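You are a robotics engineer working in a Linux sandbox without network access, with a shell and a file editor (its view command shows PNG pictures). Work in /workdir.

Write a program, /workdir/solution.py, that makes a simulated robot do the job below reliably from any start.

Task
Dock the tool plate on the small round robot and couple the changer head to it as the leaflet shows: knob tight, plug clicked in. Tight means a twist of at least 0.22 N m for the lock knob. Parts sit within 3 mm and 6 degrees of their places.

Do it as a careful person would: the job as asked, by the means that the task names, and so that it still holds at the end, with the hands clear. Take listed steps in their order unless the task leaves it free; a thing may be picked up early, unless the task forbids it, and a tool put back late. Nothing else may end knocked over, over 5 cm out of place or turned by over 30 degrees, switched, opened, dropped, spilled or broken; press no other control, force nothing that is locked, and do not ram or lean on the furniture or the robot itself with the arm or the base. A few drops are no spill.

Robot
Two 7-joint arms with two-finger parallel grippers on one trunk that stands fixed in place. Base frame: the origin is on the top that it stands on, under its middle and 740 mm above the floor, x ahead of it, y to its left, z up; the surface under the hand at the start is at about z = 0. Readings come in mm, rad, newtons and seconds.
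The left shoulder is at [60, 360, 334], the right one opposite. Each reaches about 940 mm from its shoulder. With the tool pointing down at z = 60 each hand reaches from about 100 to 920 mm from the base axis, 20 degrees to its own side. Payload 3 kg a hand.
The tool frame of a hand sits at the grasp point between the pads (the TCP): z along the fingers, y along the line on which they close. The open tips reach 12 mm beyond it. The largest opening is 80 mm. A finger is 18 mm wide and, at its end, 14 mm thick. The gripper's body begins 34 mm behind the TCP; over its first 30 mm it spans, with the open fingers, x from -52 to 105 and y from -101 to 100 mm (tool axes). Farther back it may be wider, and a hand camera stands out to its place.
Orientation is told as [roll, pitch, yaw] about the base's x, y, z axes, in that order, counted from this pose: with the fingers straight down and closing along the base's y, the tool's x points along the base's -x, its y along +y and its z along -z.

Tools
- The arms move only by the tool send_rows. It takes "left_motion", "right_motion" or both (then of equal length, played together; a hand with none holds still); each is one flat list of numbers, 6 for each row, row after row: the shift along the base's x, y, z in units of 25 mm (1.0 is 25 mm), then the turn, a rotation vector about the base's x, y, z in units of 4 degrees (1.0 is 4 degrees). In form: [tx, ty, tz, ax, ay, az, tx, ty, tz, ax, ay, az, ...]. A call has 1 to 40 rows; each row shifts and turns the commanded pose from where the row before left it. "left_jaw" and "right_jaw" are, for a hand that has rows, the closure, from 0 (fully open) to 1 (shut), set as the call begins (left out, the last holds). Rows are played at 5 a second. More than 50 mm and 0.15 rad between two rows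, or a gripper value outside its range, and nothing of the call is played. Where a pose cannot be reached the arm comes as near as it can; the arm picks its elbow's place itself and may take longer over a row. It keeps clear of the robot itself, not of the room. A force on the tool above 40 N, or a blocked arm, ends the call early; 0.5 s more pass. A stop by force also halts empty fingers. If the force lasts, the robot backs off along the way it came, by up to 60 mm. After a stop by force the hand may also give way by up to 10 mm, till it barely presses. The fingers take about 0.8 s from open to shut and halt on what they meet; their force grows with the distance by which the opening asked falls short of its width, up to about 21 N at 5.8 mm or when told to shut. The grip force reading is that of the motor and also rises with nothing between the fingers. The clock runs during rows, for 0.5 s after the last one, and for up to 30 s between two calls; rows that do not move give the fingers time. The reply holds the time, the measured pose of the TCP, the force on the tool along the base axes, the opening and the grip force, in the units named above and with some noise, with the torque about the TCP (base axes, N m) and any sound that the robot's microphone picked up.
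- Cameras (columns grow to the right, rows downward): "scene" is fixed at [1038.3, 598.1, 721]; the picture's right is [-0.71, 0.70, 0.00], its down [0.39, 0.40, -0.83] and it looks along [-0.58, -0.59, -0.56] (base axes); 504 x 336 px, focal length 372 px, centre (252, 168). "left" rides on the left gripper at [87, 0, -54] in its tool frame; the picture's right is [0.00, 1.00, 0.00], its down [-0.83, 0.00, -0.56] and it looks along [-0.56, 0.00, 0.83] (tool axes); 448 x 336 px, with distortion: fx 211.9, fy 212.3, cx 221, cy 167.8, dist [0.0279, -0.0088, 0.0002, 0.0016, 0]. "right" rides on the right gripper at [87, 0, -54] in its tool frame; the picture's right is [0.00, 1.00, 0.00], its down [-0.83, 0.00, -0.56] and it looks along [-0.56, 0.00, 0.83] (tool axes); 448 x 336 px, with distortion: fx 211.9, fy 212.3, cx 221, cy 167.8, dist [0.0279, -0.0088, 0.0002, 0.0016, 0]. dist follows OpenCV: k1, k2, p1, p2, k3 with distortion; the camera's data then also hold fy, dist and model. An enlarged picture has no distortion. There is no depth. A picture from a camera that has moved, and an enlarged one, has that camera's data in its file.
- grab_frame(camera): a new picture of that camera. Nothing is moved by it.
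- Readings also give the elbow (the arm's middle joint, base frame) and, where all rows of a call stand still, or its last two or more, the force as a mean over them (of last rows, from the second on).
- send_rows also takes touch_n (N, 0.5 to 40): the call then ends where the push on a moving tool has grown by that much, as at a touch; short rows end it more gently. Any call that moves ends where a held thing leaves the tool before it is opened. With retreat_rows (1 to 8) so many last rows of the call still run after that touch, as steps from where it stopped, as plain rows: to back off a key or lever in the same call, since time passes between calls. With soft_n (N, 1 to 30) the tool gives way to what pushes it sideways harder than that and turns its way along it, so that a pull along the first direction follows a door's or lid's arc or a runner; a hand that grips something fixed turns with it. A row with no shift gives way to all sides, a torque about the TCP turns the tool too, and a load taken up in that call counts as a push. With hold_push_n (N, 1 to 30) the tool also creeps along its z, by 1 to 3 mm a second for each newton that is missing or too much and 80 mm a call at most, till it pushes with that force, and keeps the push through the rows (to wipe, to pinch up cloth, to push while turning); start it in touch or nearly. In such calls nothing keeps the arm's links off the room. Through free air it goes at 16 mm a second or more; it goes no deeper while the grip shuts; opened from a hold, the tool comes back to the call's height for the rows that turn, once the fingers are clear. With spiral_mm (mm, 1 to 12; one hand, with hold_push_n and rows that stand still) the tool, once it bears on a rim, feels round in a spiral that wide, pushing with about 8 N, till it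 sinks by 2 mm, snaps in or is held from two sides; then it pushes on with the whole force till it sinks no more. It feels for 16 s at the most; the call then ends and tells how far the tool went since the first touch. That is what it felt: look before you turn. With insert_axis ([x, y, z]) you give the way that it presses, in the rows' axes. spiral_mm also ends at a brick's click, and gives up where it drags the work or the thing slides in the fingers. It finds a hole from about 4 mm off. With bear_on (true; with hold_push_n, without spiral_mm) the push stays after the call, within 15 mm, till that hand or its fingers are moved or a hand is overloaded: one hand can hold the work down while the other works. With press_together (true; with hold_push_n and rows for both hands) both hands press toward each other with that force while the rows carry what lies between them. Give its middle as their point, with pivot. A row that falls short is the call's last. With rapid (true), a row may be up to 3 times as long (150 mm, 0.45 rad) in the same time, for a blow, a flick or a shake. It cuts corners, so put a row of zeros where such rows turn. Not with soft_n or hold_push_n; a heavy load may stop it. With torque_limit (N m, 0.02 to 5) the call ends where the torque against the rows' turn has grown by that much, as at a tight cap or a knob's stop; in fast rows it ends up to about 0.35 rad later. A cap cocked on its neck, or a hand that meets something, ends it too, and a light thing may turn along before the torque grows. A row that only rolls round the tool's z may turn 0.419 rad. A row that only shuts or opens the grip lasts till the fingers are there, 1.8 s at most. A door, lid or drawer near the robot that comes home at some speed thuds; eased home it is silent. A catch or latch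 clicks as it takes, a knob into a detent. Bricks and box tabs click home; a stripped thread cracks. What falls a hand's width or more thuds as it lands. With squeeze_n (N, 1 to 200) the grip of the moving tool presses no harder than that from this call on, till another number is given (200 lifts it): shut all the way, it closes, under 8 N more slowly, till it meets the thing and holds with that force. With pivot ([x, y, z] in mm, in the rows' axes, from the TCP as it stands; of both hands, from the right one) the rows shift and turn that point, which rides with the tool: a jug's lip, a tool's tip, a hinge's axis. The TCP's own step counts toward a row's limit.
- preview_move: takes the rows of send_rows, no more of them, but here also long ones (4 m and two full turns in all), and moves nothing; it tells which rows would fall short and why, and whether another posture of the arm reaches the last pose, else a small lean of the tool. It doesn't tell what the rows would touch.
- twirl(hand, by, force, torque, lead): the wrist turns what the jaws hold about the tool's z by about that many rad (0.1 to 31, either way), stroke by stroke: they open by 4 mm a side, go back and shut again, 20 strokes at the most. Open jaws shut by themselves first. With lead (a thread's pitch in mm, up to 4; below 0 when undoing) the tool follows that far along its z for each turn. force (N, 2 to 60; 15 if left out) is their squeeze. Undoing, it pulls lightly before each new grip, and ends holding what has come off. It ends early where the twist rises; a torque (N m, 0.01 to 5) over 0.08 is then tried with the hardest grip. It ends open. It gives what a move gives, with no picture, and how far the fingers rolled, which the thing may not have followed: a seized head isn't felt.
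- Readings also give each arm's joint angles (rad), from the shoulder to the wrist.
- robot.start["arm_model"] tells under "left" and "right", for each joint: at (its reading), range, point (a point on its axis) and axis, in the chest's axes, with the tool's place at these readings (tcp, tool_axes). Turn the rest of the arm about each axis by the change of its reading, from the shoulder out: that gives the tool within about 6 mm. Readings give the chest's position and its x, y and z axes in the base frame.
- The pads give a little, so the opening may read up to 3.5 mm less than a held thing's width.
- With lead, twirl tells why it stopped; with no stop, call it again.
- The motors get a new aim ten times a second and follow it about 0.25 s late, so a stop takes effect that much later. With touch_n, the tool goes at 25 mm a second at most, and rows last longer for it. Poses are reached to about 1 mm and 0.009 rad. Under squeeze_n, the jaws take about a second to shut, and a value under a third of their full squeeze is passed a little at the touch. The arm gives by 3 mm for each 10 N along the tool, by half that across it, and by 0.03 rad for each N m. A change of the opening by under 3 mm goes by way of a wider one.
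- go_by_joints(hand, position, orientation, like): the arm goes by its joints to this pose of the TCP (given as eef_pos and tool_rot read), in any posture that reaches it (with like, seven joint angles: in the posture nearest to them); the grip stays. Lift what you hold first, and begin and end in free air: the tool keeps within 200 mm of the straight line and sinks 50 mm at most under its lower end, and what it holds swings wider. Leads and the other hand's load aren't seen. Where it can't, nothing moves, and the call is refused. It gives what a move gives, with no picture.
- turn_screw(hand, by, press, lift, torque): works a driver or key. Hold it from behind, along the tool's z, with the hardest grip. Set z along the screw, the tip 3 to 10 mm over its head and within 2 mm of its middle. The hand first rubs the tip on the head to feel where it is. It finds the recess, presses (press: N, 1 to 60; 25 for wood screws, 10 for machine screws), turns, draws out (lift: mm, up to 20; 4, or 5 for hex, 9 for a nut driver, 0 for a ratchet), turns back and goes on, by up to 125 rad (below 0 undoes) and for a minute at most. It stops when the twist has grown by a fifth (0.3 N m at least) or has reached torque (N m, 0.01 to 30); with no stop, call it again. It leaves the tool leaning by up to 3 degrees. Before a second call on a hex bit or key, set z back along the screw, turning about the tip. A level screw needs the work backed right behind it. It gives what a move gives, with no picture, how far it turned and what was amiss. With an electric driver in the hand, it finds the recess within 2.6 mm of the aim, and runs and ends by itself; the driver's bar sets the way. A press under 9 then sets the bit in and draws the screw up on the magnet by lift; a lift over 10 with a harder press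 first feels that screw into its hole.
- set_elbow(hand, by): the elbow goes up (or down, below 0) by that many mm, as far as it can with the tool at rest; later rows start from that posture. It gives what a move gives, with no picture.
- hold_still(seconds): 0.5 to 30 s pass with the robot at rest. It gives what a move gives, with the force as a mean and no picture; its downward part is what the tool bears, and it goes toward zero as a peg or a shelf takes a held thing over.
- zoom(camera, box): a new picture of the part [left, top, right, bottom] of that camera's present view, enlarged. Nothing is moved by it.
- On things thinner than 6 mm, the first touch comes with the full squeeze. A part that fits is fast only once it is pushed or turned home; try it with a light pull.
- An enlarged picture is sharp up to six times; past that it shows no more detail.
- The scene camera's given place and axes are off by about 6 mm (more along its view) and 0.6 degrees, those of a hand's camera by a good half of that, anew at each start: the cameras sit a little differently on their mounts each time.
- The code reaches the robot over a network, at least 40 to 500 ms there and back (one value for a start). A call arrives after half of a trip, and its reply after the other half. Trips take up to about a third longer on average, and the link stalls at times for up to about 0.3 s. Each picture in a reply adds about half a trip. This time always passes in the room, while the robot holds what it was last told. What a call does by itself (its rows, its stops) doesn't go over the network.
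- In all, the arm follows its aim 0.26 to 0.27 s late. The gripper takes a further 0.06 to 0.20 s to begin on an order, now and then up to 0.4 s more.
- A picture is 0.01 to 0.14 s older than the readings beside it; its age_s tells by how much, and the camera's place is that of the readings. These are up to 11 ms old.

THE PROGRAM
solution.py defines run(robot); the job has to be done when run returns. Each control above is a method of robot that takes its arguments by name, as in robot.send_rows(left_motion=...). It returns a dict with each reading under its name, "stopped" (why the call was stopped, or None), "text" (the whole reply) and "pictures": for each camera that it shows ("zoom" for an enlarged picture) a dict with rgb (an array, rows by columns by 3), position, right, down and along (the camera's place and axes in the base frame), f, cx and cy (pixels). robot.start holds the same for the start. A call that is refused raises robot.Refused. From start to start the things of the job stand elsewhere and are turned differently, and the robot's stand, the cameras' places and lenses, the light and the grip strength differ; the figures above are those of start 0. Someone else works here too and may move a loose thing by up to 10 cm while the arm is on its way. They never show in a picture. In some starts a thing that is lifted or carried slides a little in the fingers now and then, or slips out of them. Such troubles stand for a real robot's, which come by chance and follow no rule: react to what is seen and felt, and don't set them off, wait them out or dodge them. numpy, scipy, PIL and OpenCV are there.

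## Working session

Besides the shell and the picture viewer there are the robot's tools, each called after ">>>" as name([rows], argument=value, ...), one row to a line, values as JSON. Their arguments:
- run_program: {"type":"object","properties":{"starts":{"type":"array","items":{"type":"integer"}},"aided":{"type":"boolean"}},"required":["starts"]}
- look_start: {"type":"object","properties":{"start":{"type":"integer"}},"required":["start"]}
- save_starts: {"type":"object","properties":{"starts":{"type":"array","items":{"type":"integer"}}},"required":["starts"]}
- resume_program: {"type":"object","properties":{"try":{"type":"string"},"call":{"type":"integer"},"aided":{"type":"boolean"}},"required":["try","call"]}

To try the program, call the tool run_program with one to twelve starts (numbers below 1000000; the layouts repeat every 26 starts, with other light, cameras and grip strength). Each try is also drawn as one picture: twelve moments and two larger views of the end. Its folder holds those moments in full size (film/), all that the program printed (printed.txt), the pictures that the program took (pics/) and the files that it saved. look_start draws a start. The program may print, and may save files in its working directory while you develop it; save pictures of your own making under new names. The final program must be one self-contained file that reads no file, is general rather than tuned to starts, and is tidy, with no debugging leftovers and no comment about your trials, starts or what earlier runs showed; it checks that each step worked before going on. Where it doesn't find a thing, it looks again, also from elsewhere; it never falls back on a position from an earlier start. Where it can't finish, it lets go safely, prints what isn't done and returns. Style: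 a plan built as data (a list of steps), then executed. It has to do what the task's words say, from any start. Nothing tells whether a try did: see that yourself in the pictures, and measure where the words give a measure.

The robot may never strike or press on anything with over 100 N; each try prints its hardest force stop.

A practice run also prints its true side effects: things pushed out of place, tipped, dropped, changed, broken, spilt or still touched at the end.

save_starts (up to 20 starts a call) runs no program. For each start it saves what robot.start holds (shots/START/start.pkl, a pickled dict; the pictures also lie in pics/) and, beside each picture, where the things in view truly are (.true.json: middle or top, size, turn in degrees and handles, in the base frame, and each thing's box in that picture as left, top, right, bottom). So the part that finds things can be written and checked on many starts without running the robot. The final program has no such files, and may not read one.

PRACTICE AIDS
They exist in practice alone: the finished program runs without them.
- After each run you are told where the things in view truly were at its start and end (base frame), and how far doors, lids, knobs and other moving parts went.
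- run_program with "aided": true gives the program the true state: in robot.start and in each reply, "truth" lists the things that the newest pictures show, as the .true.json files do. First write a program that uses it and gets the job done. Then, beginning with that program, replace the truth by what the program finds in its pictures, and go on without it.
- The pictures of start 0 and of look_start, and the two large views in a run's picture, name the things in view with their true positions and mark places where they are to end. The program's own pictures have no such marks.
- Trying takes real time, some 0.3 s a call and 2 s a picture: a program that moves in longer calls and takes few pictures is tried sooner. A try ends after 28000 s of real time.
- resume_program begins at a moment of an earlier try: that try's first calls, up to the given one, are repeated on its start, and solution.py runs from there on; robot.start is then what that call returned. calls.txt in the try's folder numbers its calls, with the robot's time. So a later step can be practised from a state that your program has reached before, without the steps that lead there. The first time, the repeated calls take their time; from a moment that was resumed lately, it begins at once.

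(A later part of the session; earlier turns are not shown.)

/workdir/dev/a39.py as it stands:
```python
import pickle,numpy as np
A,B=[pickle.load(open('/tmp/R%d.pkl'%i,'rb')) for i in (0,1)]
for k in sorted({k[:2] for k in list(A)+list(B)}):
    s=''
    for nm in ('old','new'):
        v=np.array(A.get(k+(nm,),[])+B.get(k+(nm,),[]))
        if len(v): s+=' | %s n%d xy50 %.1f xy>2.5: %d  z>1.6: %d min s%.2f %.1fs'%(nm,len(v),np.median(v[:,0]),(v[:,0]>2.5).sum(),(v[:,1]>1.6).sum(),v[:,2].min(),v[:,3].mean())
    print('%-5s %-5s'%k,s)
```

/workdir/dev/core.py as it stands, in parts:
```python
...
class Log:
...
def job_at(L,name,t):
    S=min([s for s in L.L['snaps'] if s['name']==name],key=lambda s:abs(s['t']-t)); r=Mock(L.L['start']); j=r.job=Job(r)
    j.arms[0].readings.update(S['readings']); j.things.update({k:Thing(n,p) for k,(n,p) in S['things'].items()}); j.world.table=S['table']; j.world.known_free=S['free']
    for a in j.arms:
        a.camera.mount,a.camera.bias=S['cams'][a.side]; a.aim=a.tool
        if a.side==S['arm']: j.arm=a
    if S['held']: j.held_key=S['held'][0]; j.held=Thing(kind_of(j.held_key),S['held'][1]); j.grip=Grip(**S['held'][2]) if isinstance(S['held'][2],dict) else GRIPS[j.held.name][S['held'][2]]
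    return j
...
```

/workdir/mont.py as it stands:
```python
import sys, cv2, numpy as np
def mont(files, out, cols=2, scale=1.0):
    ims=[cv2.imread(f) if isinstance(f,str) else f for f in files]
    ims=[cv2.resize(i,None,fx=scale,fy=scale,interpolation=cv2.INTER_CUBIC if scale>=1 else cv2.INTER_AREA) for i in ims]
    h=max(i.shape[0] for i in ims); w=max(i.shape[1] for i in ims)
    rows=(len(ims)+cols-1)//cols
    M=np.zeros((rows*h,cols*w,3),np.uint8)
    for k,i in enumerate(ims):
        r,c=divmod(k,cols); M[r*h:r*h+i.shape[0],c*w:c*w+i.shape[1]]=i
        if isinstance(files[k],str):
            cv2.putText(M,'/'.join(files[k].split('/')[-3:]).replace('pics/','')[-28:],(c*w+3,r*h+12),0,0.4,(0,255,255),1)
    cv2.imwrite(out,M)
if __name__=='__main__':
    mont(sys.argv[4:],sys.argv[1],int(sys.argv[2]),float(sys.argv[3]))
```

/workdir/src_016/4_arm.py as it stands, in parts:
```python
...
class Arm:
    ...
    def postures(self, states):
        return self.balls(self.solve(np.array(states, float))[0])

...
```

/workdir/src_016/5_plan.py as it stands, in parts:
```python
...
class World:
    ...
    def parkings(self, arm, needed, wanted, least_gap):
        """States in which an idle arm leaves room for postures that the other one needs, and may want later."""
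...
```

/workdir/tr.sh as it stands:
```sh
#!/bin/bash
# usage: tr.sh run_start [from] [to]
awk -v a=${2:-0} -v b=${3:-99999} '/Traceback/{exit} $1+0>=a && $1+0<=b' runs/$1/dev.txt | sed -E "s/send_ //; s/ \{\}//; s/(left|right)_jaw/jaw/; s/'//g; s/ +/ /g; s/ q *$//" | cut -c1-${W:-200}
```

>>> run_program(starts=[33,57,58,70,53,56,59,61,62,63,65,66], aided=true)

```text
start 33: the program did not end by itself; ended at 299 s after 179 calls; force stops 0; side effects: none; picture: runs/016_start33/film.png
truly, at the start (base frame, mm): blue rest post middle [177.0, -196.0, 25.0], turned -54.0 degrees; orange rest post middle [406.0, 68.0, 25.0], turned 109.0 degrees; oval tool plate middle [269.0, -376.0, 27.0], turned 34.0 degrees; guide pin middle [45.0, -129.0, 18.0], turned 151.0 degrees; guide pin middle [76.0, 211.0, 18.0], turned -97.0 degrees; changer head middle [571.0, -189.0, 13.0], turned -152.0 degrees; lock knob middle [23.0, 197.0, 9.0], turned -23.0 degrees; code plug middle [99.0, -100.0, 22.0], turned 56.0 degrees; leaflet middle [476.0, 225.0, 133.0], turned -52.0 degrees; small round robot middle [339.0, -85.0, 50.0], turned -45.0 degrees
truly, at the end (base frame, mm): blue rest post middle [313.0, -58.0, 113.0], turned -173.0 degrees; orange rest post middle [367.0, -112.0, 113.0], turned -87.0 degrees; oval tool plate middle [340.0, -85.0, 151.0], turned -45.0 degrees; guide pin middle [336.0, -60.0, 146.0], turned -74.0 degrees; guide pin middle [76.0, 211.0, 18.0], turned -97.0 degrees; changer head middle [571.0, -189.0, 13.0], turned -152.0 degrees; lock knob middle [23.0, 197.0, 9.0], turned -23.0 degrees; code plug middle [99.0, -100.0, 22.0], turned 56.0 degrees; small round robot middle [339.0, -85.0, 50.0], turned -45.0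 degrees; peg holder middle [134.0, 92.0, 9.0], turned -45.0 degrees; leaflet middle [476.0, 225.0, 133.0], turned -52.0 degrees
blue post: done
orange post: done
plate: done
pin 1: done

start 57: the program ran to its end; ended at 695 s after 328 calls; force stops 0; side effects: none; picture: runs/016_start57/film.png
truly, at the start (base frame, mm): blue rest post middle [480.0, 115.0, 25.0], turned -114.0 degrees; orange rest post middle [819.0, -84.0, 25.0], turned 143.0 degrees; oval tool plate middle [272.0, 153.0, 27.0], turned 113.0 degrees; guide pin middle [572.0, -221.0, 18.0], turned -150.0 degrees; guide pin middle [527.0, 216.0, 18.0], turned 31.0 degrees; changer head middle [116.0, -112.0, 13.0], turned -97.0 degrees; lock knob middle [425.0, 141.0, 9.0], turned -116.0 degrees; code plug middle [682.0, -143.0, 22.0], turned -178.0 degrees; small round robot middle [400.0, -80.0, 50.0], turned -180.0 degrees; peg holder middle [670.0, -60.0, 9.0], turned -180.0 degrees; leaflet middle [579.0, -347.0, 133.0], turned -179.0 degrees
truly, at the end (base frame, mm): blue rest post middle [438.0, -80.0, 113.0], turned -122.0 degrees; orange rest post middle [362.0, -80.0, 113.0], turned -65.0 degrees; oval tool plate middle [399.0, -80.0, 151.0], turned -179.0 degrees; guide pin middle [379.0, -95.0, 146.0], turned -13.0 degrees; guide pin middle [419.0, -94.0, 146.0], turned 60.0 degrees; changer head middle [401.0, -79.0, 153.0], turned -179.0 degrees; lock knob middle [399.0, -80.0, 175.0], turned -99.0 degrees; code plug middle [335.0, -80.0, 178.0], turned -116.0 degrees; small round robot middle [400.0, -80.0, 50.0], turned 180.0 degrees; leaflet middle [579.0, -347.0, 133.0], turned -179.0 degrees; peg holder middle [670.0, -60.0, 9.0], turned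 -180.0 degrees
blue post: done
orange post: done
plate: done
pin 1: done
pin 2: done
head: done
knob: done
plug: the plug has left the fingers
plug: done
The job is done.
real 1299 s cpu 120 s from 22:02:15

start 58: the program ran to its end; ended at 630 s after 260 calls; force stops 0; side effects: none; picture: runs/016_start58/film.png
truly, at the start (base frame, mm): blue rest post middle [528.0, 149.0, 25.0], turned 42.0 degrees; orange rest post middle [584.0, 134.0, 25.0], turned -162.0 degrees; oval tool plate middle [303.0, 128.0, 27.0], turned -48.0 degrees; guide pin middle [436.0, 181.0, 18.0], turned 73.0 degrees; guide pin middle [504.0, -251.0, 18.0], turned -110.0 degrees; changer head middle [135.0, -28.0, 13.0], turned -49.0 degrees; lock knob middle [777.0, 31.0, 9.0], turned 134.0 degrees; code plug middle [592.0, 24.0, 22.0], turned 24.0 degrees; leaflet middle [763.0, -359.0, 133.0], turned 171.0 degrees; small round robot middle [400.0, -80.0, 50.0], turned -180.0 degrees; peg holder middle [670.0, -60.0, 9.0], turned -180.0 degrees
truly, at the end (base frame, mm): blue rest post middle [438.0, -80.0, 113.0], turned 168.0 degrees; orange rest post middle [362.0, -80.0, 113.0], turned -171.0 degrees; oval tool plate middle [400.0, -80.0, 151.0], turned 180.0 degrees; guide pin middle [420.0, -96.0, 146.0], turned 179.0 degrees; guide pin middle [380.0, -96.0, 146.0], turned -35.0 degrees; changer head middle [402.0, -81.0, 153.0], turned -180.0 degrees; lock knob middle [400.0, -80.0, 175.0], turned 122.0 degrees; code plug middle [336.0, -81.0, 178.0], turned 23.0 degrees; leaflet middle [763.0, -359.0, 133.0], turned 171.0 degrees; small round robot middle [400.0, -80.0, 50.0], turned 180.0 degrees; peg holder middle [670.0, -60.0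, 9.0], turned -180.0 degrees
blue post: done
orange post: done
plate: done
pin 1: done
pin 2: done
head: done
knob: done
plug: done
The job is done.
real 1182 s cpu 103 s from 22:02:16

start 70: the program ran to its end; ended at 747 s after 321 calls; force stops 0; side effects: none; picture: runs/016_start70/film.png
truly, at the start (base frame, mm): blue rest post middle [484.0, -12.0, 25.0], turned 79.0 degrees; orange rest post middle [477.0, 57.0, 25.0], turned -31.0 degrees; oval tool plate middle [297.0, -418.0, 27.0], turned 95.0 degrees; guide pin middle [447.0, 19.0, 18.0], turned 46.0 degrees; guide pin middle [258.0, -22.0, 18.0], turned 18.0 degrees; changer head middle [559.0, -414.0, 13.0], turned 88.0 degrees; lock knob middle [184.0, -26.0, 9.0], turned -102.0 degrees; code plug middle [239.0, 52.0, 22.0], turned 166.0 degrees; leaflet middle [626.0, -67.0, 133.0], turned -92.0 degrees; peg holder middle [360.0, 70.0, 9.0], turned -90.0 degrees; small round robot middle [380.0, -200.0, 50.0], turned -90.0 degrees
truly, at the end (base frame, mm): blue rest post middle [380.0, -162.0, 113.0], turned -43.0 degrees; orange rest post middle [380.0, -238.0, 113.0], turned -147.0 degrees; oval tool plate middle [380.0, -199.0, 151.0], turned -89.0 degrees; guide pin middle [395.0, -220.0, 146.0], turned 104.0 degrees; changer head middle [380.0, -198.0, 153.0], turned -90.0 degrees; lock knob middle [380.0, -199.0, 175.0], turned 18.0 degrees; code plug middle [380.0, -264.0, 178.0], turned 151.0 degrees; peg holder middle [360.0, 70.0, 9.0], turned -90.0 degrees; leaflet middle [626.0, -67.0, 133.0], turned -92.0 degrees; small round robot middle [380.0, -200.0, 50.0], turned -90.0 degrees
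blue post: done
orange post: done
plate: done
pin 1: done
pin 2: done
head: done
knob: the knob is not where it was
knob: done
plug: done
The job is done.
real 1335 s cpu 124 s from 22:01:45

start 53: the program ran to its end; ended at 652 s after 326 calls; force stops 0; side effects: none; picture: runs/016_start53/film.png
truly, at the start (base frame, mm): blue rest post middle [644.0, -184.0, 25.0], turned -22.0 degrees; orange rest post middle [423.0, 132.0, 25.0], turned -151.0 degrees; guide pin middle [566.0, -172.0, 18.0], turned 156.0 degrees; guide pin middle [723.0, -195.0, 18.0], turned -159.0 degrees; changer head middle [173.0, -98.0, 13.0], turned 96.0 degrees; lock knob middle [584.0, 135.0, 9.0], turned -164.0 degrees; code plug middle [722.0, -145.0, 22.0], turned 74.0 degrees; leaflet middle [580.0, -390.0, 133.0], turned 176.0 degrees; small round robot middle [400.0, -80.0, 50.0], turned -180.0 degrees; peg holder middle [670.0, -60.0, 9.0], turned -180.0 degrees
truly, at the end (base frame, mm): oval tool plate middle [400.0, -80.0, 151.0], turned 179.0 degrees; guide pin middle [380.0, -95.0, 146.0], turned 67.0 degrees; guide pin middle [420.0, -96.0, 146.0], turned -148.0 degrees; changer head middle [402.0, -81.0, 153.0], turned 179.0 degrees; lock knob middle [400.0, -80.0, 175.0], turned 90.0 degrees; code plug middle [336.0, -79.0, 178.0], turned 74.0 degrees; small round robot middle [400.0, -80.0, 50.0], turned 180.0 degrees; leaflet middle [580.0, -390.0, 133.0], turned 176.0 degrees; peg holder middle [670.0, -60.0, 9.0], turned -180.0 degrees
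blue post: done
orange post: done
plate: the plate has left the fingers
plate: done
pin 1: done
pin 2: done
head: done
knob: done
plug: done
The job is done.
real 1252 s cpu 107 s from 22:02:43

start 56: the program ran to its end; ended at 602 s after 289 calls; force stops 0; side effects: none; picture: runs/016_start56/film.png
truly, at the start (base frame, mm): blue rest post middle [499.0, -17.0, 25.0], turned -69.0 degrees; orange rest post middle [173.0, -120.0, 25.0], turned 177.0 degrees; oval tool plate middle [320.0, -401.0, 27.0], turned -75.0 degrees; guide pin middle [252.0, 43.0, 18.0], turned 161.0 degrees; guide pin middle [491.0, 146.0, 18.0], turned 177.0 degrees; changer head middle [489.0, -488.0, 13.0], turned -37.0 degrees; lock knob middle [150.0, -192.0, 9.0], turned 64.0 degrees; code plug middle [440.0, 59.0, 22.0], turned 35.0 degrees; leaflet middle [669.0, -50.0, 133.0], turned -103.0 degrees; small round robot middle [380.0, -200.0, 50.0], turned -90.0 degrees; peg holder middle [360.0, 70.0, 9.0], turned -90.0 degrees
truly, at the end (base frame, mm): blue rest post middle [380.0, -162.0, 113.0], turned -13.0 degrees; oval tool plate middle [380.0, -200.0, 151.0], turned -90.0 degrees; changer head middle [380.0, -198.0, 153.0], turned -90.0 degrees; lock knob middle [380.0, -200.0, 175.0], turned 81.0 degrees; code plug middle [380.0, -264.0, 178.0], turned 110.0 degrees; peg holder middle [360.0, 70.0, 9.0], turned -90.0 degrees; leaflet middle [669.0, -50.0, 133.0], turned -103.0 degrees; small round robot middle [380.0, -200.0, 50.0], turned -90.0 degrees
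blue post: done
orange post: done
plate: done
pin 1: done
pin 2: done
head: done
knob: done
plug: done
The job is done.
real 1166 s cpu 103 s from 22:02:42

start 59: the program ran to its end; ended at 1224 s after 487 calls; force stops 0; side effects: none; picture: runs/016_start59/film.png
truly, at the start (base frame, mm): blue rest post middle [177.0, -196.0, 25.0], turned -54.0 degrees; orange rest post middle [406.0, 68.0, 25.0], turned 109.0 degrees; oval tool plate middle [269.0, -376.0, 27.0], turned 34.0 degrees; guide pin middle [45.0, -129.0, 18.0], turned 151.0 degrees; guide pin middle [76.0, 211.0, 18.0], turned -97.0 degrees; changer head middle [571.0, -189.0, 13.0], turned -152.0 degrees; lock knob middle [23.0, 197.0, 9.0], turned -23.0 degrees; code plug middle [99.0, -100.0, 22.0], turned 56.0 degrees; leaflet middle [476.0, 225.0, 133.0], turned -52.0 degrees; small round robot middle [339.0, -85.0, 50.0], turned -45.0 degrees
truly, at the end (base frame, mm): blue rest post middle [313.0, -58.0, 113.0], turned -146.0 degrees; orange rest post middle [366.0, -111.0, 113.0], turned -90.0 degrees; oval tool plate middle [339.0, -84.0, 151.0], turned -45.0 degrees; changer head middle [338.0, -83.0, 153.0], turned -45.0 degrees; lock knob middle [339.0, -84.0, 175.0], turned 176.0 degrees; code plug middle [385.0, -129.0, 178.0], turned -18.0 degrees; small round robot middle [339.0, -85.0, 50.0], turned -45.0 degrees; peg holder middle [134.0, 92.0, 9.0], turned -45.0 degrees; leaflet middle [476.0, 225.0, 133.0], turned -52.0 degrees
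blue post: done
orange post: done
plate: done
pin 1: no place to set the pin 1 down
pin 1: done
pin 2: the pin 2 is out of reach
pin 2: done
head: done
knob: done
plug: done
The job is done.
real 2490 s cpu 600 s from 22:01:45

start 61: the program did not end by itself; ended at 411 s after 234 calls; force stops 0; side effects: none; picture: runs/016_start61/film.png
truly, at the start (base frame, mm): blue rest post middle [523.0, 64.0, 25.0], turned 165.0 degrees; orange rest post middle [163.0, 193.0, 25.0], turned -150.0 degrees; oval tool plate middle [285.0, -369.0, 27.0], turned -168.0 degrees; changer head middle [478.0, -333.0, 13.0], turned 23.0 degrees; lock knob middle [133.0, -187.0, 9.0], turned -165.0 degrees; code plug middle [168.0, -8.0, 22.0], turned -176.0 degrees; leaflet middle [661.0, 45.0, 133.0], turned -88.0 degrees; small round robot middle [380.0, -100.0, 50.0], turned -90.0 degrees; peg holder middle [360.0, 170.0, 9.0], turned -90.0 degrees
truly, at the end (base frame, mm): blue rest post middle [380.0, -62.0, 113.0], turned 44.0 degrees; oval tool plate middle [381.0, -100.0, 151.0], turned -90.0 degrees; guide pin middle [396.0, -119.0, 146.0], turned -168.0 degrees; guide pin middle [395.0, -79.0, 146.0], turned -145.0 degrees; changer head middle [380.0, -97.0, 153.0], turned -90.0 degrees; lock knob middle [133.0, -187.0, 9.0], turned -165.0 degrees; code plug middle [168.0, -8.0, 22.0], turned -176.0 degrees
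blue post: done
orange post: done
plate: done
pin 1: done
pin 2: done
head: done

start 62: the program ran to its end; ended at 627 s after 290 calls; force stops 0; side effects: none; picture: runs/016_start62/film.png
truly, at the start (base frame, mm): blue rest post middle [809.0, -159.0, 25.0], turned -92.0 degrees; orange rest post middle [757.0, -24.0, 25.0], turned 29.0 degrees; oval tool plate middle [345.0, 42.0, 27.0], turned -42.0 degrees; guide pin middle [910.0, -147.0, 18.0], turned -159.0 degrees; guide pin middle [642.0, 110.0, 18.0], turned 24.0 degrees; changer head middle [486.0, -262.0, 13.0], turned -3.0 degrees; lock knob middle [704.0, 124.0, 9.0], turned 133.0 degrees; code plug middle [818.0, 109.0, 22.0], turned -126.0 degrees; small round robot middle [600.0, -80.0, 50.0], turned -180.0 degrees; leaflet middle [843.0, -348.0, 133.0], turned 174.0 degrees
truly, at the end (base frame, mm): blue rest post middle [638.0, -80.0, 113.0], turned 34.0 degrees; orange rest post middle [562.0, -80.0, 113.0], turned 120.0 degrees; oval tool plate middle [601.0, -80.0, 151.0], turned 180.0 degrees; guide pin middle [581.0, -95.0, 146.0], turned 34.0 degrees; guide pin middle [620.0, -96.0, 146.0], turned 79.0 degrees; changer head middle [603.0, -81.0, 153.0], turned 179.0 degrees; lock knob middle [601.0, -80.0, 175.0], turned 161.0 degrees; code plug middle [536.0, -80.0, 178.0], turned -80.0 degrees; small round robot middle [600.0, -80.0, 50.0], turned 180.0 degrees; leaflet middle [843.0, -348.0, 133.0], turned 174.0 degrees
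blue post: done
orange post: done
plate: done
pin 1: done
pin 2: the pin 2 is not where it was
pin 2: done
head: done
knob: done
plug: done
The job is done.
real 1296 s cpu 123 s from 22:02:16

start 63: the program ran to its end; ended at 632 s after 276 calls; force stops 0; side effects: none; picture: runs/016_start63/film.png
truly, at the start (base frame, mm): blue rest post middle [488.0, 12.0, 25.0], turned 21.0 degrees; orange rest post middle [132.0, -96.0, 25.0], turned -128.0 degrees; oval tool plate middle [285.0, -425.0, 27.0], turned -69.0 degrees; changer head middle [540.0, -367.0, 13.0], turned 10.0 degrees; lock knob middle [266.0, -23.0, 9.0], turned -102.0 degrees; code plug middle [537.0, 142.0, 22.0], turned -144.0 degrees; leaflet middle [706.0, 68.0, 133.0], turned -85.0 degrees; small round robot middle [430.0, -150.0, 50.0], turned -90.0 degrees; peg holder middle [410.0, 120.0, 9.0], turned -90.0 degrees
truly, at the end (base frame, mm): orange rest post middle [430.0, -188.0, 113.0], turned -16.0 degrees; oval tool plate middle [430.0, -150.0, 151.0], turned -89.0 degrees; changer head middle [430.0, -148.0, 153.0], turned -89.0 degrees; lock knob middle [430.0, -150.0, 175.0], turned -10.0 degrees; code plug middle [431.0, -214.0, 178.0], turned 127.0 degrees; peg holder middle [410.0, 120.0, 9.0], turned -90.0 degrees; small round robot middle [430.0, -150.0, 50.0], turned -90.0 degrees; leaflet middle [706.0, 68.0, 133.0], turned -85.0 degrees
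blue post: done
orange post: done
plate: done
pin 1: done
pin 2: done
head: done
knob: done
plug: done
The job is done.
real 1270 s cpu 119 s from 22:01:46

start 65: the program ran to its end; ended at 579 s after 256 calls; force stops 0; side effects: none; picture: runs/016_start65/film.png
truly, at the start (base frame, mm): blue rest post middle [556.0, -14.0, 25.0], turned 0.0 degrees; orange rest post middle [578.0, 32.0, 25.0], turned 127.0 degrees; oval tool plate middle [160.0, 141.0, 27.0], turned 113.0 degrees; guide pin middle [498.0, 140.0, 18.0], turned -92.0 degrees; guide pin middle [594.0, -136.0, 18.0], turned 52.0 degrees; changer head middle [157.0, -105.0, 13.0], turned -119.0 degrees; lock knob middle [577.0, 166.0, 9.0], turned 1.0 degrees; code plug middle [787.0, 86.0, 22.0], turned 109.0 degrees; leaflet middle [676.0, -363.0, 133.0], turned 173.0 degrees; peg holder middle [670.0, -60.0, 9.0], turned -180.0 degrees; small round robot middle [400.0, -80.0, 50.0], turned -180.0 degrees
truly, at the end (base frame, mm): blue rest post middle [438.0, -80.0, 113.0], turned 46.0 degrees; orange rest post middle [362.0, -80.0, 113.0], turned 143.0 degrees; oval tool plate middle [401.0, -80.0, 151.0], turned -180.0 degrees; guide pin middle [421.0, -95.0, 146.0], turned -46.0 degrees; guide pin middle [381.0, -95.0, 146.0], turned 82.0 degrees; changer head middle [403.0, -80.0, 153.0], turned -180.0 degrees; lock knob middle [401.0, -80.0, 175.0], turned 79.0 degrees; code plug middle [337.0, -80.0, 178.0], turned 94.0 degrees; small round robot middle [400.0, -80.0, 50.0], turned 180.0 degrees; peg holder middle [670.0, -60.0, 9.0], turned -180.0 degrees; leaflet middle [676.0, -363.0, 133.0], turned 173.0 degrees
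blue post: done
orange post: done
plate: done
pin 1: done
pin 2: done
head: done
knob: done
plug: done
The job is done.
real 1155 s cpu 111 s from 22:02:31

start 66: the program ran to its end; ended at 646 s after 301 calls; force stops 0; side effects: none; picture: runs/016_start66/film.png
truly, at the start (base frame, mm): blue rest post middle [377.0, 295.0, 25.0], turned 43.0 degrees; orange rest post middle [592.0, 139.0, 25.0], turned 99.0 degrees; oval tool plate middle [206.0, -302.0, 27.0], turned 33.0 degrees; guide pin middle [493.0, 7.0, 18.0], turned -44.0 degrees; guide pin middle [320.0, 53.0, 18.0], turned -61.0 degrees; changer head middle [541.0, -344.0, 13.0], turned -11.0 degrees; lock knob middle [251.0, -42.0, 9.0], turned 116.0 degrees; code plug middle [559.0, 220.0, 22.0], turned 47.0 degrees; small round robot middle [430.0, -150.0, 50.0], turned -90.0 degrees; peg holder middle [410.0, 120.0, 9.0], turned -90.0 degrees; leaflet middle [744.0, 159.0, 133.0], turned -93.0 degrees
truly, at the end (base frame, mm): blue rest post middle [429.0, -112.0, 113.0], turned 147.0 degrees; orange rest post middle [430.0, -188.0, 113.0], turned 17.0 degrees; oval tool plate middle [430.0, -150.0, 151.0], turned -89.0 degrees; guide pin middle [446.0, -170.0, 146.0], turned -14.0 degrees; changer head middle [431.0, -148.0, 153.0], turned -89.0 degrees; lock knob middle [430.0, -150.0, 175.0], turned 180.0 degrees; code plug middle [432.0, -214.0, 178.0], turned 78.0 degrees; peg holder middle [410.0, 120.0, 9.0], turned -90.0 degrees; small round robot middle [430.0, -150.0, 50.0], turned -90.0 degrees; leaflet middle [744.0, 159.0, 133.0], turned -93.0 degrees
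blue post: done
orange post: the orange post has left the fingers
orange post: done
plate: done
pin 1: done
pin 2: done
head: done
knob: done
plug: done
The job is done.
real 1264 s cpu 110 s from 22:02:26
```

```bash
cd /workdir; for s in 33 61; do ls -la runs/016_start$s | head -12; cat runs/016_start$s/printed.txt | tail -5; tail -6 runs/016_start$s/dev.txt | cut -c1-220; tail -3 runs/016_start$s/calls.txt | cut -c1-200; done; python3 dev/a39.py
```

```text
total 1532
drwxr-xr-x  4 agent agent    4096 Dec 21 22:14 .
drwxr-xr-x 77 agent agent    4096 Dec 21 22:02 ..
-rw-r--r--  1 agent agent    3677 Jan  1  1970 calls.txt
-rw-r--r--  1 agent agent   21620 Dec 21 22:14 dev.txt
drwxr-xr-x  2 agent agent    4096 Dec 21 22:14 film
-rw-r--r--  1 agent agent 1407557 Jan  1  1970 film.png
drwxr-xr-x  2 agent agent    4096 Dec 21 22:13 pics
-rw-r--r--  1 agent agent      58 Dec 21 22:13 printed.txt
-rw-r--r--  1 agent agent  103890 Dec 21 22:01 solution.py
blue post: done
orange post: done
plate: done
pin 1: done
 299.3      park left   35
 299.3      park left   0
 299.3      park left   35
 299.3      park left   0
 299.3      park left   35
 299.3      park left   0
177 294.8 s send_rows
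178 298.1 s send_rows
179 299.3 s send_rows
total 1484
drwxr-xr-x  4 agent agent    4096 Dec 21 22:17 .
drwxr-xr-x 77 agent agent    4096 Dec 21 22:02 ..
-rw-r--r--  1 agent agent    4877 Jan  1  1970 calls.txt
-rw-r--r--  1 agent agent   29098 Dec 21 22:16 dev.txt
drwxr-xr-x  2 agent agent    4096 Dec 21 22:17 film
-rw-r--r--  1 agent agent 1344758 Jan  1  1970 film.png
drwxr-xr-x  2 agent agent    4096 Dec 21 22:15 pics
-rw-r--r--  1 agent agent      81 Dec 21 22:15 printed.txt
-rw-r--r--  1 agent agent  103890 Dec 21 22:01 solution.py
orange post: done
plate: done
pin 1: done
pin 2: done
head: done
 406.8      park right   35
 406.8      park right   0
 406.8       send_ r 1 {} [532.2, -276.6, 468.9] [0.1, 0.0, 99.9] F [0.1, 0.3, 0.2] w 65.7 q   
 410.0       set_e r 0 {'hand': 'right', 'by': 80} [532.3, -276.6, 469.0] [0.1, 0.0, 99.9] F [0.2, -0.5, -0.4] w 65.7 q [-0.3, -0.3, 0.4, 2.0, 0.1, 1.4, -1.7]  ['right hand out of reach, approached as far as the arm can:
 411.0       preview: left hand would fall short: row 23, 24, 25, 26, 27, 28, 29, 30, 31 (row 23: the arm would meet the other arm; short by 17.0 mm and 0.0 rad; another posture of the arm reaches the last pose)
 411.0      park right   35
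232 410.0 s send_rows
233 411.0 s set_elbow
234 411.1 s preview_move
flat  asis   | old n26 xy50 0.7 xy>2.5: 0  z>1.6: 0 min s0.78 3.8s | new n26 xy50 0.7 xy>2.5: 0  z>1.6: 0 min s0.78 3.7s
flat  slid   | old n26 xy50 0.7 xy>2.5: 1  z>1.6: 0 min s0.44 4.4s | new n26 xy50 0.7 xy>2.5: 1  z>1.6: 0 min s0.44 3.8s
flat  swung  | old n19 xy50 1.0 xy>2.5: 2  z>1.6: 2 min s0.36 4.6s | new n19 xy50 1.0 xy>2.5: 2  z>1.6: 2 min s0.36 4.7s
knob  asis   | old n15 xy50 0.8 xy>2.5: 0  z>1.6: 0 min s0.70 3.8s | new n15 xy50 0.8 xy>2.5: 0  z>1.6: 0 min s0.70 4.7s
knob  slid   | old n14 xy50 0.8 xy>2.5: 0  z>1.6: 0 min s0.70 4.3s | new n14 xy50 0.8 xy>2.5: 0  z>1.6: 0 min s0.70 4.7s
knob  swung  | old n7 xy50 0.7 xy>2.5: 2  z>1.6: 1 min s0.49 5.2s | new n7 xy50 0.7 xy>2.5: 2  z>1.6: 0 min s0.38 6.0s
pin   asis   | old n91 xy50 0.6 xy>2.5: 0  z>1.6: 1 min s0.66 3.0s | new n91 xy50 0.6 xy>2.5: 0  z>1.6: 1 min s0.66 3.2s
pin   slid   | old n88 xy50 0.7 xy>2.5: 1  z>1.6: 8 min s0.43 3.4s | new n88 xy50 0.7 xy>2.5: 1  z>1.6: 5 min s0.43 3.3s
pin   swung  | old n31 xy50 1.1 xy>2.5: 6  z>1.6: 12 min s0.48 3.2s | new n31 xy50 1.1 xy>2.5: 7  z>1.6: 11 min s0.48 2.9s
plug  asis   | old n10 xy50 0.9 xy>2.5: 0  z>1.6: 0 min s0.79 1.8s | new n10 xy50 0.9 xy>2.5: 0  z>1.6: 0 min s0.79 2.6s
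plug  slid   | old n10 xy50 0.9 xy>2.5: 0  z>1.6: 0 min s0.80 2.8s | new n10 xy50 0.9 xy>2.5: 0  z>1.6: 0 min s0.80 3.0s
plug  swung  | old n1 xy50 1.4 xy>2.5: 0  z>1.6: 0 min s0.84 1.9s | new n1 xy50 1.4 xy>2.5: 0  z>1.6: 0 min s0.84 3.3s
post  asis   | old n33 xy50 0.7 xy>2.5: 0  z>1.6: 0 min s0.76 4.0s | new n33 xy50 0.7 xy>2.5: 0  z>1.6: 0 min s0.76 3.7s
post  slid   | old n33 xy50 0.7 xy>2.5: 0  z>1.6: 0 min s0.76 4.0s | new n33 xy50 0.7 xy>2.5: 0  z>1.6: 0 min s0.76 3.8s
post  swung  | old n17 xy50 1.0 xy>2.5: 6  z>1.6: 0 min s0.45 2.5s | new n17 xy50 1.0 xy>2.5: 6  z>1.6: 0 min s0.45 2.7s
```

```bash
cd /workdir && free -m; cat /sys/fs/cgroup/memory.max /sys/fs/cgroup/memory.peak /sys/fs/cgroup/memory.events 2>/dev/null; dmesg 2>/dev/null | tail -5; ls -la --time-style=full-iso runs/016_start33/dev.txt runs/016_start33/printed.txt runs/016_start61/dev.txt runs/016_start61/printed.txt; ls -la --time-style=full-iso runs/016_start33/pics | tail -2; W=230 ./tr.sh 016_start33 280 | head -50; W=230 ./tr.sh 016_start61 396 | head -30
```

```text
               total        used        free      shared  buff/cache   available
Mem:            3987         268        3820          13          46        3719
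Swap:              0           0           0
-rw-r--r-- 1 agent agent 21620 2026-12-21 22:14:27.178198948 +0000 runs/016_start33/dev.txt
-rw-r--r-- 1 agent agent    58 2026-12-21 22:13:49.158197638 +0000 runs/016_start33/printed.txt
-rw-r--r-- 1 agent agent 29098 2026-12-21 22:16:44.362203676 +0000 runs/016_start61/dev.txt
-rw-r--r-- 1 agent agent    81 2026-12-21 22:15:33.166201222 +0000 runs/016_start61/printed.txt
-rw-r--r-- 1 agent agent    194 1970-01-01 00:00:00.000000000 +0000 201_zoom.json
-rw-r--r-- 1 agent agent 174677 1970-01-01 00:00:00.000000000 +0000 201_zoom.png
 280.0 look_in_hand
 280.0 pic 35 left
 280.0 => look_in_hand pin@[4.5, 0.4, 29.5] y180.0 t165.1 s0.83 lean 14.9 cpu 1.8
 280.0 adjust plate 
 280.0 => adjust plate@[340.9, -85.6, 124.0] y-45.1 t0.0 s0.86 cpu 0.1
 280.0 l 2 {touch_n: 5} [336.5, -58.6, 173.6] [0.2, -15.0, -75.3] F [-0.9, -0.5, -0.8] w 10.9
 283.0 l 1 [336.6, -58.5, 173.8] [0.2, -15.0, -75.3] F [0.0, 1.3, -0.8] w 10.9
 283.8 l 1 [336.6, -57.5, 173.7] [-0.3, -14.8, -75.2] F [-0.5, 0.7, 0.1] w 10.9
 284.6 l 1 [335.6, -57.6, 173.4] [-0.3, -14.8, -75.2] F [0.2, -0.6, -1.0] w 10.9
 285.4 l 1 [336.6, -57.7, 173.6] [0.2, -15.0, -75.3] F [-1.4, 0.1, -0.5] w 10.9
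 286.2 => line_up cpu 12.7
 286.2 lower pin 1 8
 286.2 l 10 {touch_n: 8} [336.5, -58.5, 157.5] [0.2, -15.0, -75.3] F [0.1, -0.2, -0.2] w 10.9 q TOUCH 
 289.1 => lower foot 127.9 seat 128.0 cpu 0.0
 289.1 l 1 [335.8, -57.5, 157.6] [0.2, -15.1, -75.3] F [1.4, -1.2, 0.3] w 10.9
 289.9 let_go
 289.9 l 3 {jaw: 0.7} [335.8, -57.5, 157.5] [-0.3, -14.9, -74.7] F [0.0, -0.1, -0.1] w 24.0
 291.1 l 3 [335.8, -56.8, 213.4] [-0.3, -14.9, -74.6] F [-0.4, 0.2, 0.7] w 24.0
 292.3 confirm pin 1
 292.3 pic 36 left
 292.3 feel_top pin@[336.9, -60.2, 128.0] y-45.1 t0.0 s0.85
 292.3 l 2 [337.8, -63.8, 195.5] [0.2, -15.0, -74.9] F [-0.2, 1.0, -0.6] w 24.0
 293.6 l 3 {jaw: 0.99} [337.8, -63.7, 195.4] [0.2, -15.0, -74.9] F [-0.3, -0.3, -0.4] w 0.0
 294.8 l 16 {touch_n: 3} [337.9, -64.6, 178.1] [0.2, -15.0, -74.9] F [-0.9, 0.9, 0.9] w 0.0 q [1.1, 0.1, -0.1, 2.5, 0.3, 0.3, -0.5] TOUCH 
 298.1 l 3 [337.8, -64.6, 233.4] [-0.3, -14.8, -74.7] F [-0.5, -0.7, 0.0] w 0.0
 299.3 => feel_top 0.42 cpu 0.0
 299.3 => confirm pin@[336.9, -60.2, 128.0] y-45.1 t0.0 s0.85 seat [337.5 -60.9 128. ] cpu 0.3
 299.3 => set_in cpu 13.0
 299.3 set_in pin 2
 299.3 line_up pin 2
 299.3 fetch pin 2
 299.3 find pin 2
 299.3 approach 55
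 299.3 park left 35
 299.3 park left 0
 299.3 park left 35
 299.3 park left 0
 299.3 park left 35
 299.3 park left 0
 299.3 park left 35
 299.3 park left 0
 401.0 set_e r 0 {hand: right, by: 80} [533.1, -277.5, 470.5] [0.1, 0.0, 99.9] F [-0.2, 0.1, 0.4] w 65.7 q [-0.3, -0.3, 0.4, 2.0, 0.1, 1.4, -1.7] [right hand out of reach, approached as far as the arm can: row 1]
 402.0 preview: left hand would fall short: row 23, 24, 25, 26, 27, 28, 29, 30, 31 (row 23: the arm would meet the other arm; short by 19.0 mm and 0.0 rad; another posture of the arm reaches the last pose)
 402.0 park right 35
 402.0 park right 0
 402.0 r 1 [533.4, -276.3, 470.3] [0.1, 0.0, 99.9] F [0.5, 0.1, 0.7] w 65.7
 405.8 set_e r 0 {hand: right, by: 80} [533.4, -276.4, 470.2] [0.1, 0.0, 99.9] F [-0.7, -0.6, 0.3] w 65.7 q [-0.3, -0.3, 0.4, 2.0, 0.1, 1.4, -1.7] [right hand out of reach, approached as far as the arm can: row 1]
 406.8 preview: left hand would fall short: row 23, 24, 25, 26, 27, 28, 29, 30, 31 (row 23: the arm would meet the other arm; short by 17.0 mm and 0.0 rad; another posture of the arm reaches the last pose)
 406.8 park right 35
 406.8 park right 0
 406.8 r 1 [532.2, -276.6, 468.9] [0.1, 0.0, 99.9] F [0.1, 0.3, 0.2] w 65.7
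 410.0 set_e r 0 {hand: right, by: 80} [532.3, -276.6, 469.0] [0.1, 0.0, 99.9] F [0.2, -0.5, -0.4] w 65.7 q [-0.3, -0.3, 0.4, 2.0, 0.1, 1.4, -1.7] [right hand out of reach, approached as far as the arm can: row 1]
 411.0 preview: left hand would fall short: row 23, 24, 25, 26, 27, 28, 29, 30, 31 (row 23: the arm would meet the other arm; short by 17.0 mm and 0.0 rad; another posture of the arm reaches the last pose)
 411.0 park right 35
```

```bash
cd /workdir && python3 - <<'E'
exec(open('/workdir/dev/core.py').read())
import tracemalloc
L=Log('016_start59')
S=[s for s in L.L['snaps'] if s['name']=='park']; print(len(S),[round(s['t']) for s in S][:60])
j=job_at(L,'park',S[-3]['t']); a=j.arms[0]
needed=j.arms[1].postures([j.arms[1].state]*50)
tracemalloc.start(); t=time.time(); j.world.parkings(a,needed,needed[:9],35); print(tracemalloc.get_traced_memory()[1]/1e6,'MB',time.time()-t)
E
grep -v "send_\|pic \|preview" runs/016_start59/dev.txt | awk '$1+0>200' | sed -E 's/ +/ /g' | cut -c1-130 | uniq -c -f1 | awk '{$1=($1>1?"x"$1:""); print}' | head -120
```

```text
259 [9, 60, 87, 87, 87, 87, 87, 87, 87, 87, 87, 87, 87, 87, 87, 87, 121, 121, 125, 125, 125, 125, 125, 125, 125, 125, 198, 229, 268, 292, 292, 308, 308, 308, 316, 316, 316, 316, 316, 326, 326, 326, 326, 326, 326, 326, 326, 326, 326, 326, 326, 326, 326, 326, 326, 326, 326, 326, 326, 326]
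527.006436 MB 2.40841007232666
 209.4 => approach left c14 [367.0, -112.0, 119.0, -150.0, 25.0] wNone dTrue cpu 3.1
 210.5 look_in_hand
 210.5 => look_in_hand orange post@[-13.8, 0.5, 27.4] y180.0 t154.8 s0.79 lean 25.2 cpu 1.6
 210.5 adjust round robot
 210.5 => adjust round robot@[339.5, -85.7, 0.0] y-44.7 t0.0 s0.95 cpu 0.1
 214.2 => line_up cpu 10.0
 214.2 lower orange post 8
 217.2 => lower foot 87.8 seat 88.0 cpu 0.0
 218.1 let_go
 220.9 confirm orange post
 220.9 feel_top orange post@[366.7, -112.8, 88.0] y-44.7 t0.0 s0.86
 228.7 => feel_top 0.39 cpu 0.0
 228.7 => confirm orange post@[366.7, -112.8, 88.0] y-44.7 t0.0 s0.86 seat [ 366.5 -112.5 88. ] cpu 0.2
 228.7 => set_in cpu 10.2
 228.7 set_in plate
 228.7 line_up plate
 228.7 fetch plate
 228.7 find plate
 228.7 approach 55
 228.7 park left 35
 243.2 => approach right c46 [271.0, -374.0, 39.0, 15.0, 50.0] w8 dTrue cpu 1.6
 243.2 pick plate right c46 [271.0, -374.0, 39.0, 15.0, 50.0] w8 dTrue
 243.2 look_again plate
 243.2 => look_again plate@[268.9, -376.0, 0.0] y34.3 t0.0 s0.86 cpu 0.3
 247.2 look_again plate
 247.2 => look_again plate@[268.7, -376.3, 0.0] y34.3 t0.0 s0.89 cpu 0.2
 251.4 => fetch cpu 8.4
 251.4 approach 35
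 255.8 => approach right c5 [339.0, -85.0, 163.0, -64.0, 50.0] wNone dTrue cpu 0.5
 256.9 look_in_hand
 256.9 => look_in_hand plate@[-30.0, 0.5, 24.7] y150.7 t129.5 s0.88 lean 50.5 cpu 2.0
 256.9 adjust round robot
 256.9 => adjust round robot@[339.5, -85.7, 0.0] y-44.7 t0.0 s0.95 cpu 0.0
 260.9 => line_up cpu 10.9
 260.9 lower plate 8
 263.9 => lower foot 123.7 seat 124.0 cpu 0.0
 264.8 let_go
 267.6 confirm plate
 267.6 => confirm plate@[339.6, -85.9, 124.0] y-45.1 t0.0 s0.89 seat [339.5 -85.7 124. ] cpu 0.3
 267.6 => set_in cpu 11.3
 267.6 set_in pin 1
 267.6 line_up pin 1
 267.6 fetch pin 1
 267.6 find pin 1
 267.6 approach 55
 267.6 park right 35
 283.1 => approach left c60 [46.0, -129.0, 29.0, -210.0, -15.0] w12 dTrue cpu 1.3
 283.1 pick pin 1 left c60 [46.0, -129.0, 29.0, -210.0, -15.0] w12 dTrue
 283.1 look_again pin 1
 283.1 => look_again pin@[45.8, -129.8, -0.0] y0.0 t0.0 s0.79 cpu 0.2
 287.9 look_again pin 1
 287.9 => look_again pin@[45.7, -130.0, -0.0] y0.0 t0.0 s0.80 cpu 0.2
 292.2 => fetch cpu 5.6
 292.2 approach 34
 292.2 park right 35
 292.2 park right 0
 297.7 set_e r 0 {'hand': 'right', 'by': 80} [454.6, -323.8, 469.8] [0.2, -0.1, 95.1] F [0.5, -0.7, 0.1] w 20.0 q [0.3, -0.5, -0.1
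 299.9 set_e r 0 {'hand': 'right', 'by': 80} [424.5, -389.3, 470.3] [-0.1, 0.4, 85.1] F [-0.5, -0.3, 0.0] w 20.0 q [0.2, -0.6, -0.
 302.1 set_e r 0 {'hand': 'right', 'by': 80} [386.3, -446.4, 470.0] [-0.1, -0.1, 74.9] F [0.1, 0.2, 0.0] w 20.0 q [-0.2, -0.7, -0.
 304.6 set_e r 0 {'hand': 'right', 'by': 80} [336.9, -485.5, 469.3] [0.1, 0.2, 64.9] F [-0.6, 0.8, 0.1] w 20.0 q [-0.2, -0.8, -0.1
 306.8 set_e r 0 {'hand': 'right', 'by': 80} [310.3, -504.2, 469.4] [0.0, 0.0, 60.1] F [0.2, 0.4, -1.0] w 20.0 q [-0.3, -0.9, -0.1
x2 307.7 park right 35
 307.7 park right 0
 307.7 set_e r 0 {'hand': 'right', 'by': 80} [310.2, -504.2, 469.4] [0.0, 0.0, 60.1] F [-1.1, 0.7, 0.0] w 20.0 q [-0.3, -0.9, -0.1
 314.6 set_e r 0 {'hand': 'right', 'by': 80} [311.2, -504.5, 470.2] [0.0, 0.0, 60.2] F [-0.3, 0.1, 0.2] w 20.0 q [-0.3, -0.9, -0.1
x4 315.6 park right 35
 315.6 park right 0
 315.6 set_e r 0 {'hand': 'right', 'by': 80} [311.2, -504.5, 470.2] [0.0, 0.0, 60.2] F [-0.3, 0.8, 0.5] w 20.0 q [-0.3, -0.9, -0.1
 324.6 set_e r 0 {'hand': 'right', 'by': 80} [312.6, -503.9, 470.3] [0.0, 0.0, 60.2] F [-0.1, 0.1, -0.2] w 20.0 q [-0.3, -0.9, -0.
x6 325.5 park right 35
 325.5 => approach NONE of 11 cpu 21.9
 325.5 set_down pin 1
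 325.5 approach 30
x16 325.5 park right 35
 325.5 => approach NONE of 10 cpu 37.4
 325.5 approach 30
x16 325.5 park right 35
 325.5 => approach NONE of 14 cpu 28.5
 325.5 approach 30
x6 325.5 park right 35
 325.5 => approach NONE of 3 cpu 10.7
 325.5 approach 30
x3 325.5 park right 35
 325.5 park right 0
 325.5 park right 35
 325.5 park right 0
x3 325.5 park right 35
 325.5 park right 0
 448.4 set_e r 0 {'hand': 'right', 'by': 80} [390.0, -549.6, 469.4] [0.1, 0.0, 59.7] F [-0.2, -0.2, -0.4] w 20.0 q [-0.3, -0.6, -0
x9 449.4 park right 35
 449.4 => approach NONE of 13 cpu 29.2
 449.4 approach 30
 449.4 park right 35
 449.4 park right 0
 449.4 => approach NONE of 1 cpu 0.8
 449.4 approach 30
 449.4 park right 35
 478.0 set_e r 0 {'hand': 'right', 'by': 80} [504.1, 12.7, 470.9] [0.0, 0.1, 40.1] F [0.3, -0.1, 0.2] w 20.0 q [0.0, 0.1, 0.7, 1.6
 479.0 park right 35
 479.0 park right 0
 486.3 set_e r 0 {'hand': 'right', 'by': 80} [475.6, -599.6, 470.5] [0.0, 0.2, 59.7] F [1.2, 0.3, -0.7] w 20.0 q [-0.4, -0.3, -0.1
x14 487.3 park right 35
 487.3 => approach NONE of 10 cpu 41.6
 487.3 approach 30
x3 487.3 park right 35
 487.3 park right 0
x2 487.3 park right 35
 487.3 park right 0
x2 487.3 park right 35
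 487.3 park right 0
x8 487.3 park right 35
 487.3 => approach NONE of 14 cpu 41.5
 487.3 approach 30
x6 487.3 park right 35
 487.3 => approach NONE of 3 cpu 14.4
 487.3 approach 30
 487.3 park right 35
 487.3 park right 0
 487.3 park right 35
 487.3 park right 0
```

```bash
cd /workdir && W=200 ./tr.sh 016_start61 362 397 | cut -c1-200 | head -40
```

```text
 362.7 => line_up cpu 3.3
 362.7 lower head 8
 362.7 r 23 {touch_n: 8} [379.6, -99.5, 155.6] [0.0, 0.1, 90.1] F [0.2, 0.5, -3.1] w 53.6 q [-0.2, -0.1, 0.9, 2.7, 0.2, 0.5, -1.0] TOUCH 
 367.9 => lower foot 139.6 seat 140.0 cpu 0.0
 367.9 r 1 [381.0, -98.9, 156.1] [0.0, 0.4, 90.6] F [1.4, -0.4, -3.5] w 53.6
 368.8 r 1 [380.0, -98.7, 156.1] [0.0, 0.4, 90.0] F [0.1, 0.1, -2.8] w 53.6
 369.7 let_go
 369.7 r 3 {jaw: 0.18} [380.4, -98.8, 156.0] [0.0, 0.3, 90.3] F [0.8, -0.2, 0.2] w 65.7
 371.2 r 3 [380.4, -99.1, 210.6] [0.0, 0.3, 90.3] F [-0.8, -0.3, -0.1] w 65.7
 372.4 confirm head
 372.4 pic 44 right
 372.4 => confirm head@[380.1, -99.2, 140.0] y-89.6 t0.0 s0.76 seat [380.2 -99.3 140. ] cpu 0.4
 372.4 => set_in cpu 3.7
 372.4 screw_on knob
 372.4 line_up knob
 372.4 fetch knob
 372.4 find knob
 372.4 approach 55
 372.4 park right 35
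 372.4 park right 0
 372.4 r 16 [388.9, -550.4, 330.2] [0.0, -0.1, 60.1] F [0.1, 0.5, 0.2] w 65.7 q [-0.6, -0.5, 0.1, 2.6, 0.0, 1.1, -1.6] 
 382.6 set_e r 0 {hand: right, by: 80} [389.1, -550.2, 330.2] [0.0, 0.0, 60.1] F [0.0, 0.1, 0.5] w 65.7 q [-0.6, -0.5, 0.1, 2.6, 0.0, 1.1, -1.6] [right hand out of reach, approached as far as the arm 
 383.6 preview: left hand would fall short: row 23, 24, 25, 26, 27, 28, 29, 30, 31 (row 23: the arm would meet the other arm; short by 21.0 mm and 0.0 rad; another posture of the arm reaches the last 
 383.6 park right 35
 383.6 park right 0
 383.6 r 1 [389.1, -550.2, 330.2] [0.0, 0.0, 60.1] F [0.4, -0.3, 0.3] w 65.7
 387.3 set_e r 0 {hand: right, by: 80} [389.1, -550.2, 330.2] [0.0, 0.0, 60.1] F [0.4, -0.1, -0.1] w 65.7 q [-0.6, -0.5, 0.1, 2.6, 0.0, 1.1, -1.6] [right hand out of reach, approached as far as the ar
 388.2 preview: left hand would fall short: row 23, 24, 25, 26, 27, 28, 29, 30, 31 (row 23: the arm would meet the other arm; short by 19.0 mm and 0.0 rad; another posture of the arm reaches the last 
 388.2 park right 35
 388.2 park right 0
 388.2 park right 35
 388.2 park right 0
 388.2 park right 35
 388.2 preview: left hand would fall short: row 23, 24, 25, 26, 27, 28, 29, 30, 31 (row 23: the arm would meet the other arm; short by 18.0 mm and 0.0 rad; another posture of the arm reaches the last 
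 388.2 park right 35
 388.2 preview: left hand would fall short: row 23, 24, 25, 26, 27, 28, 29, 30, 31 (row 23: the arm would meet the other arm; short by 19.0 mm and 0.0 rad; another posture of the arm reaches the last 
 388.2 park right 35
 388.2 park right 0
 388.2 r 8 [533.3, -276.8, 470.7] [0.2, 0.3, 100.0] F [0.4, 0.4, 0.5] w 65.7
```

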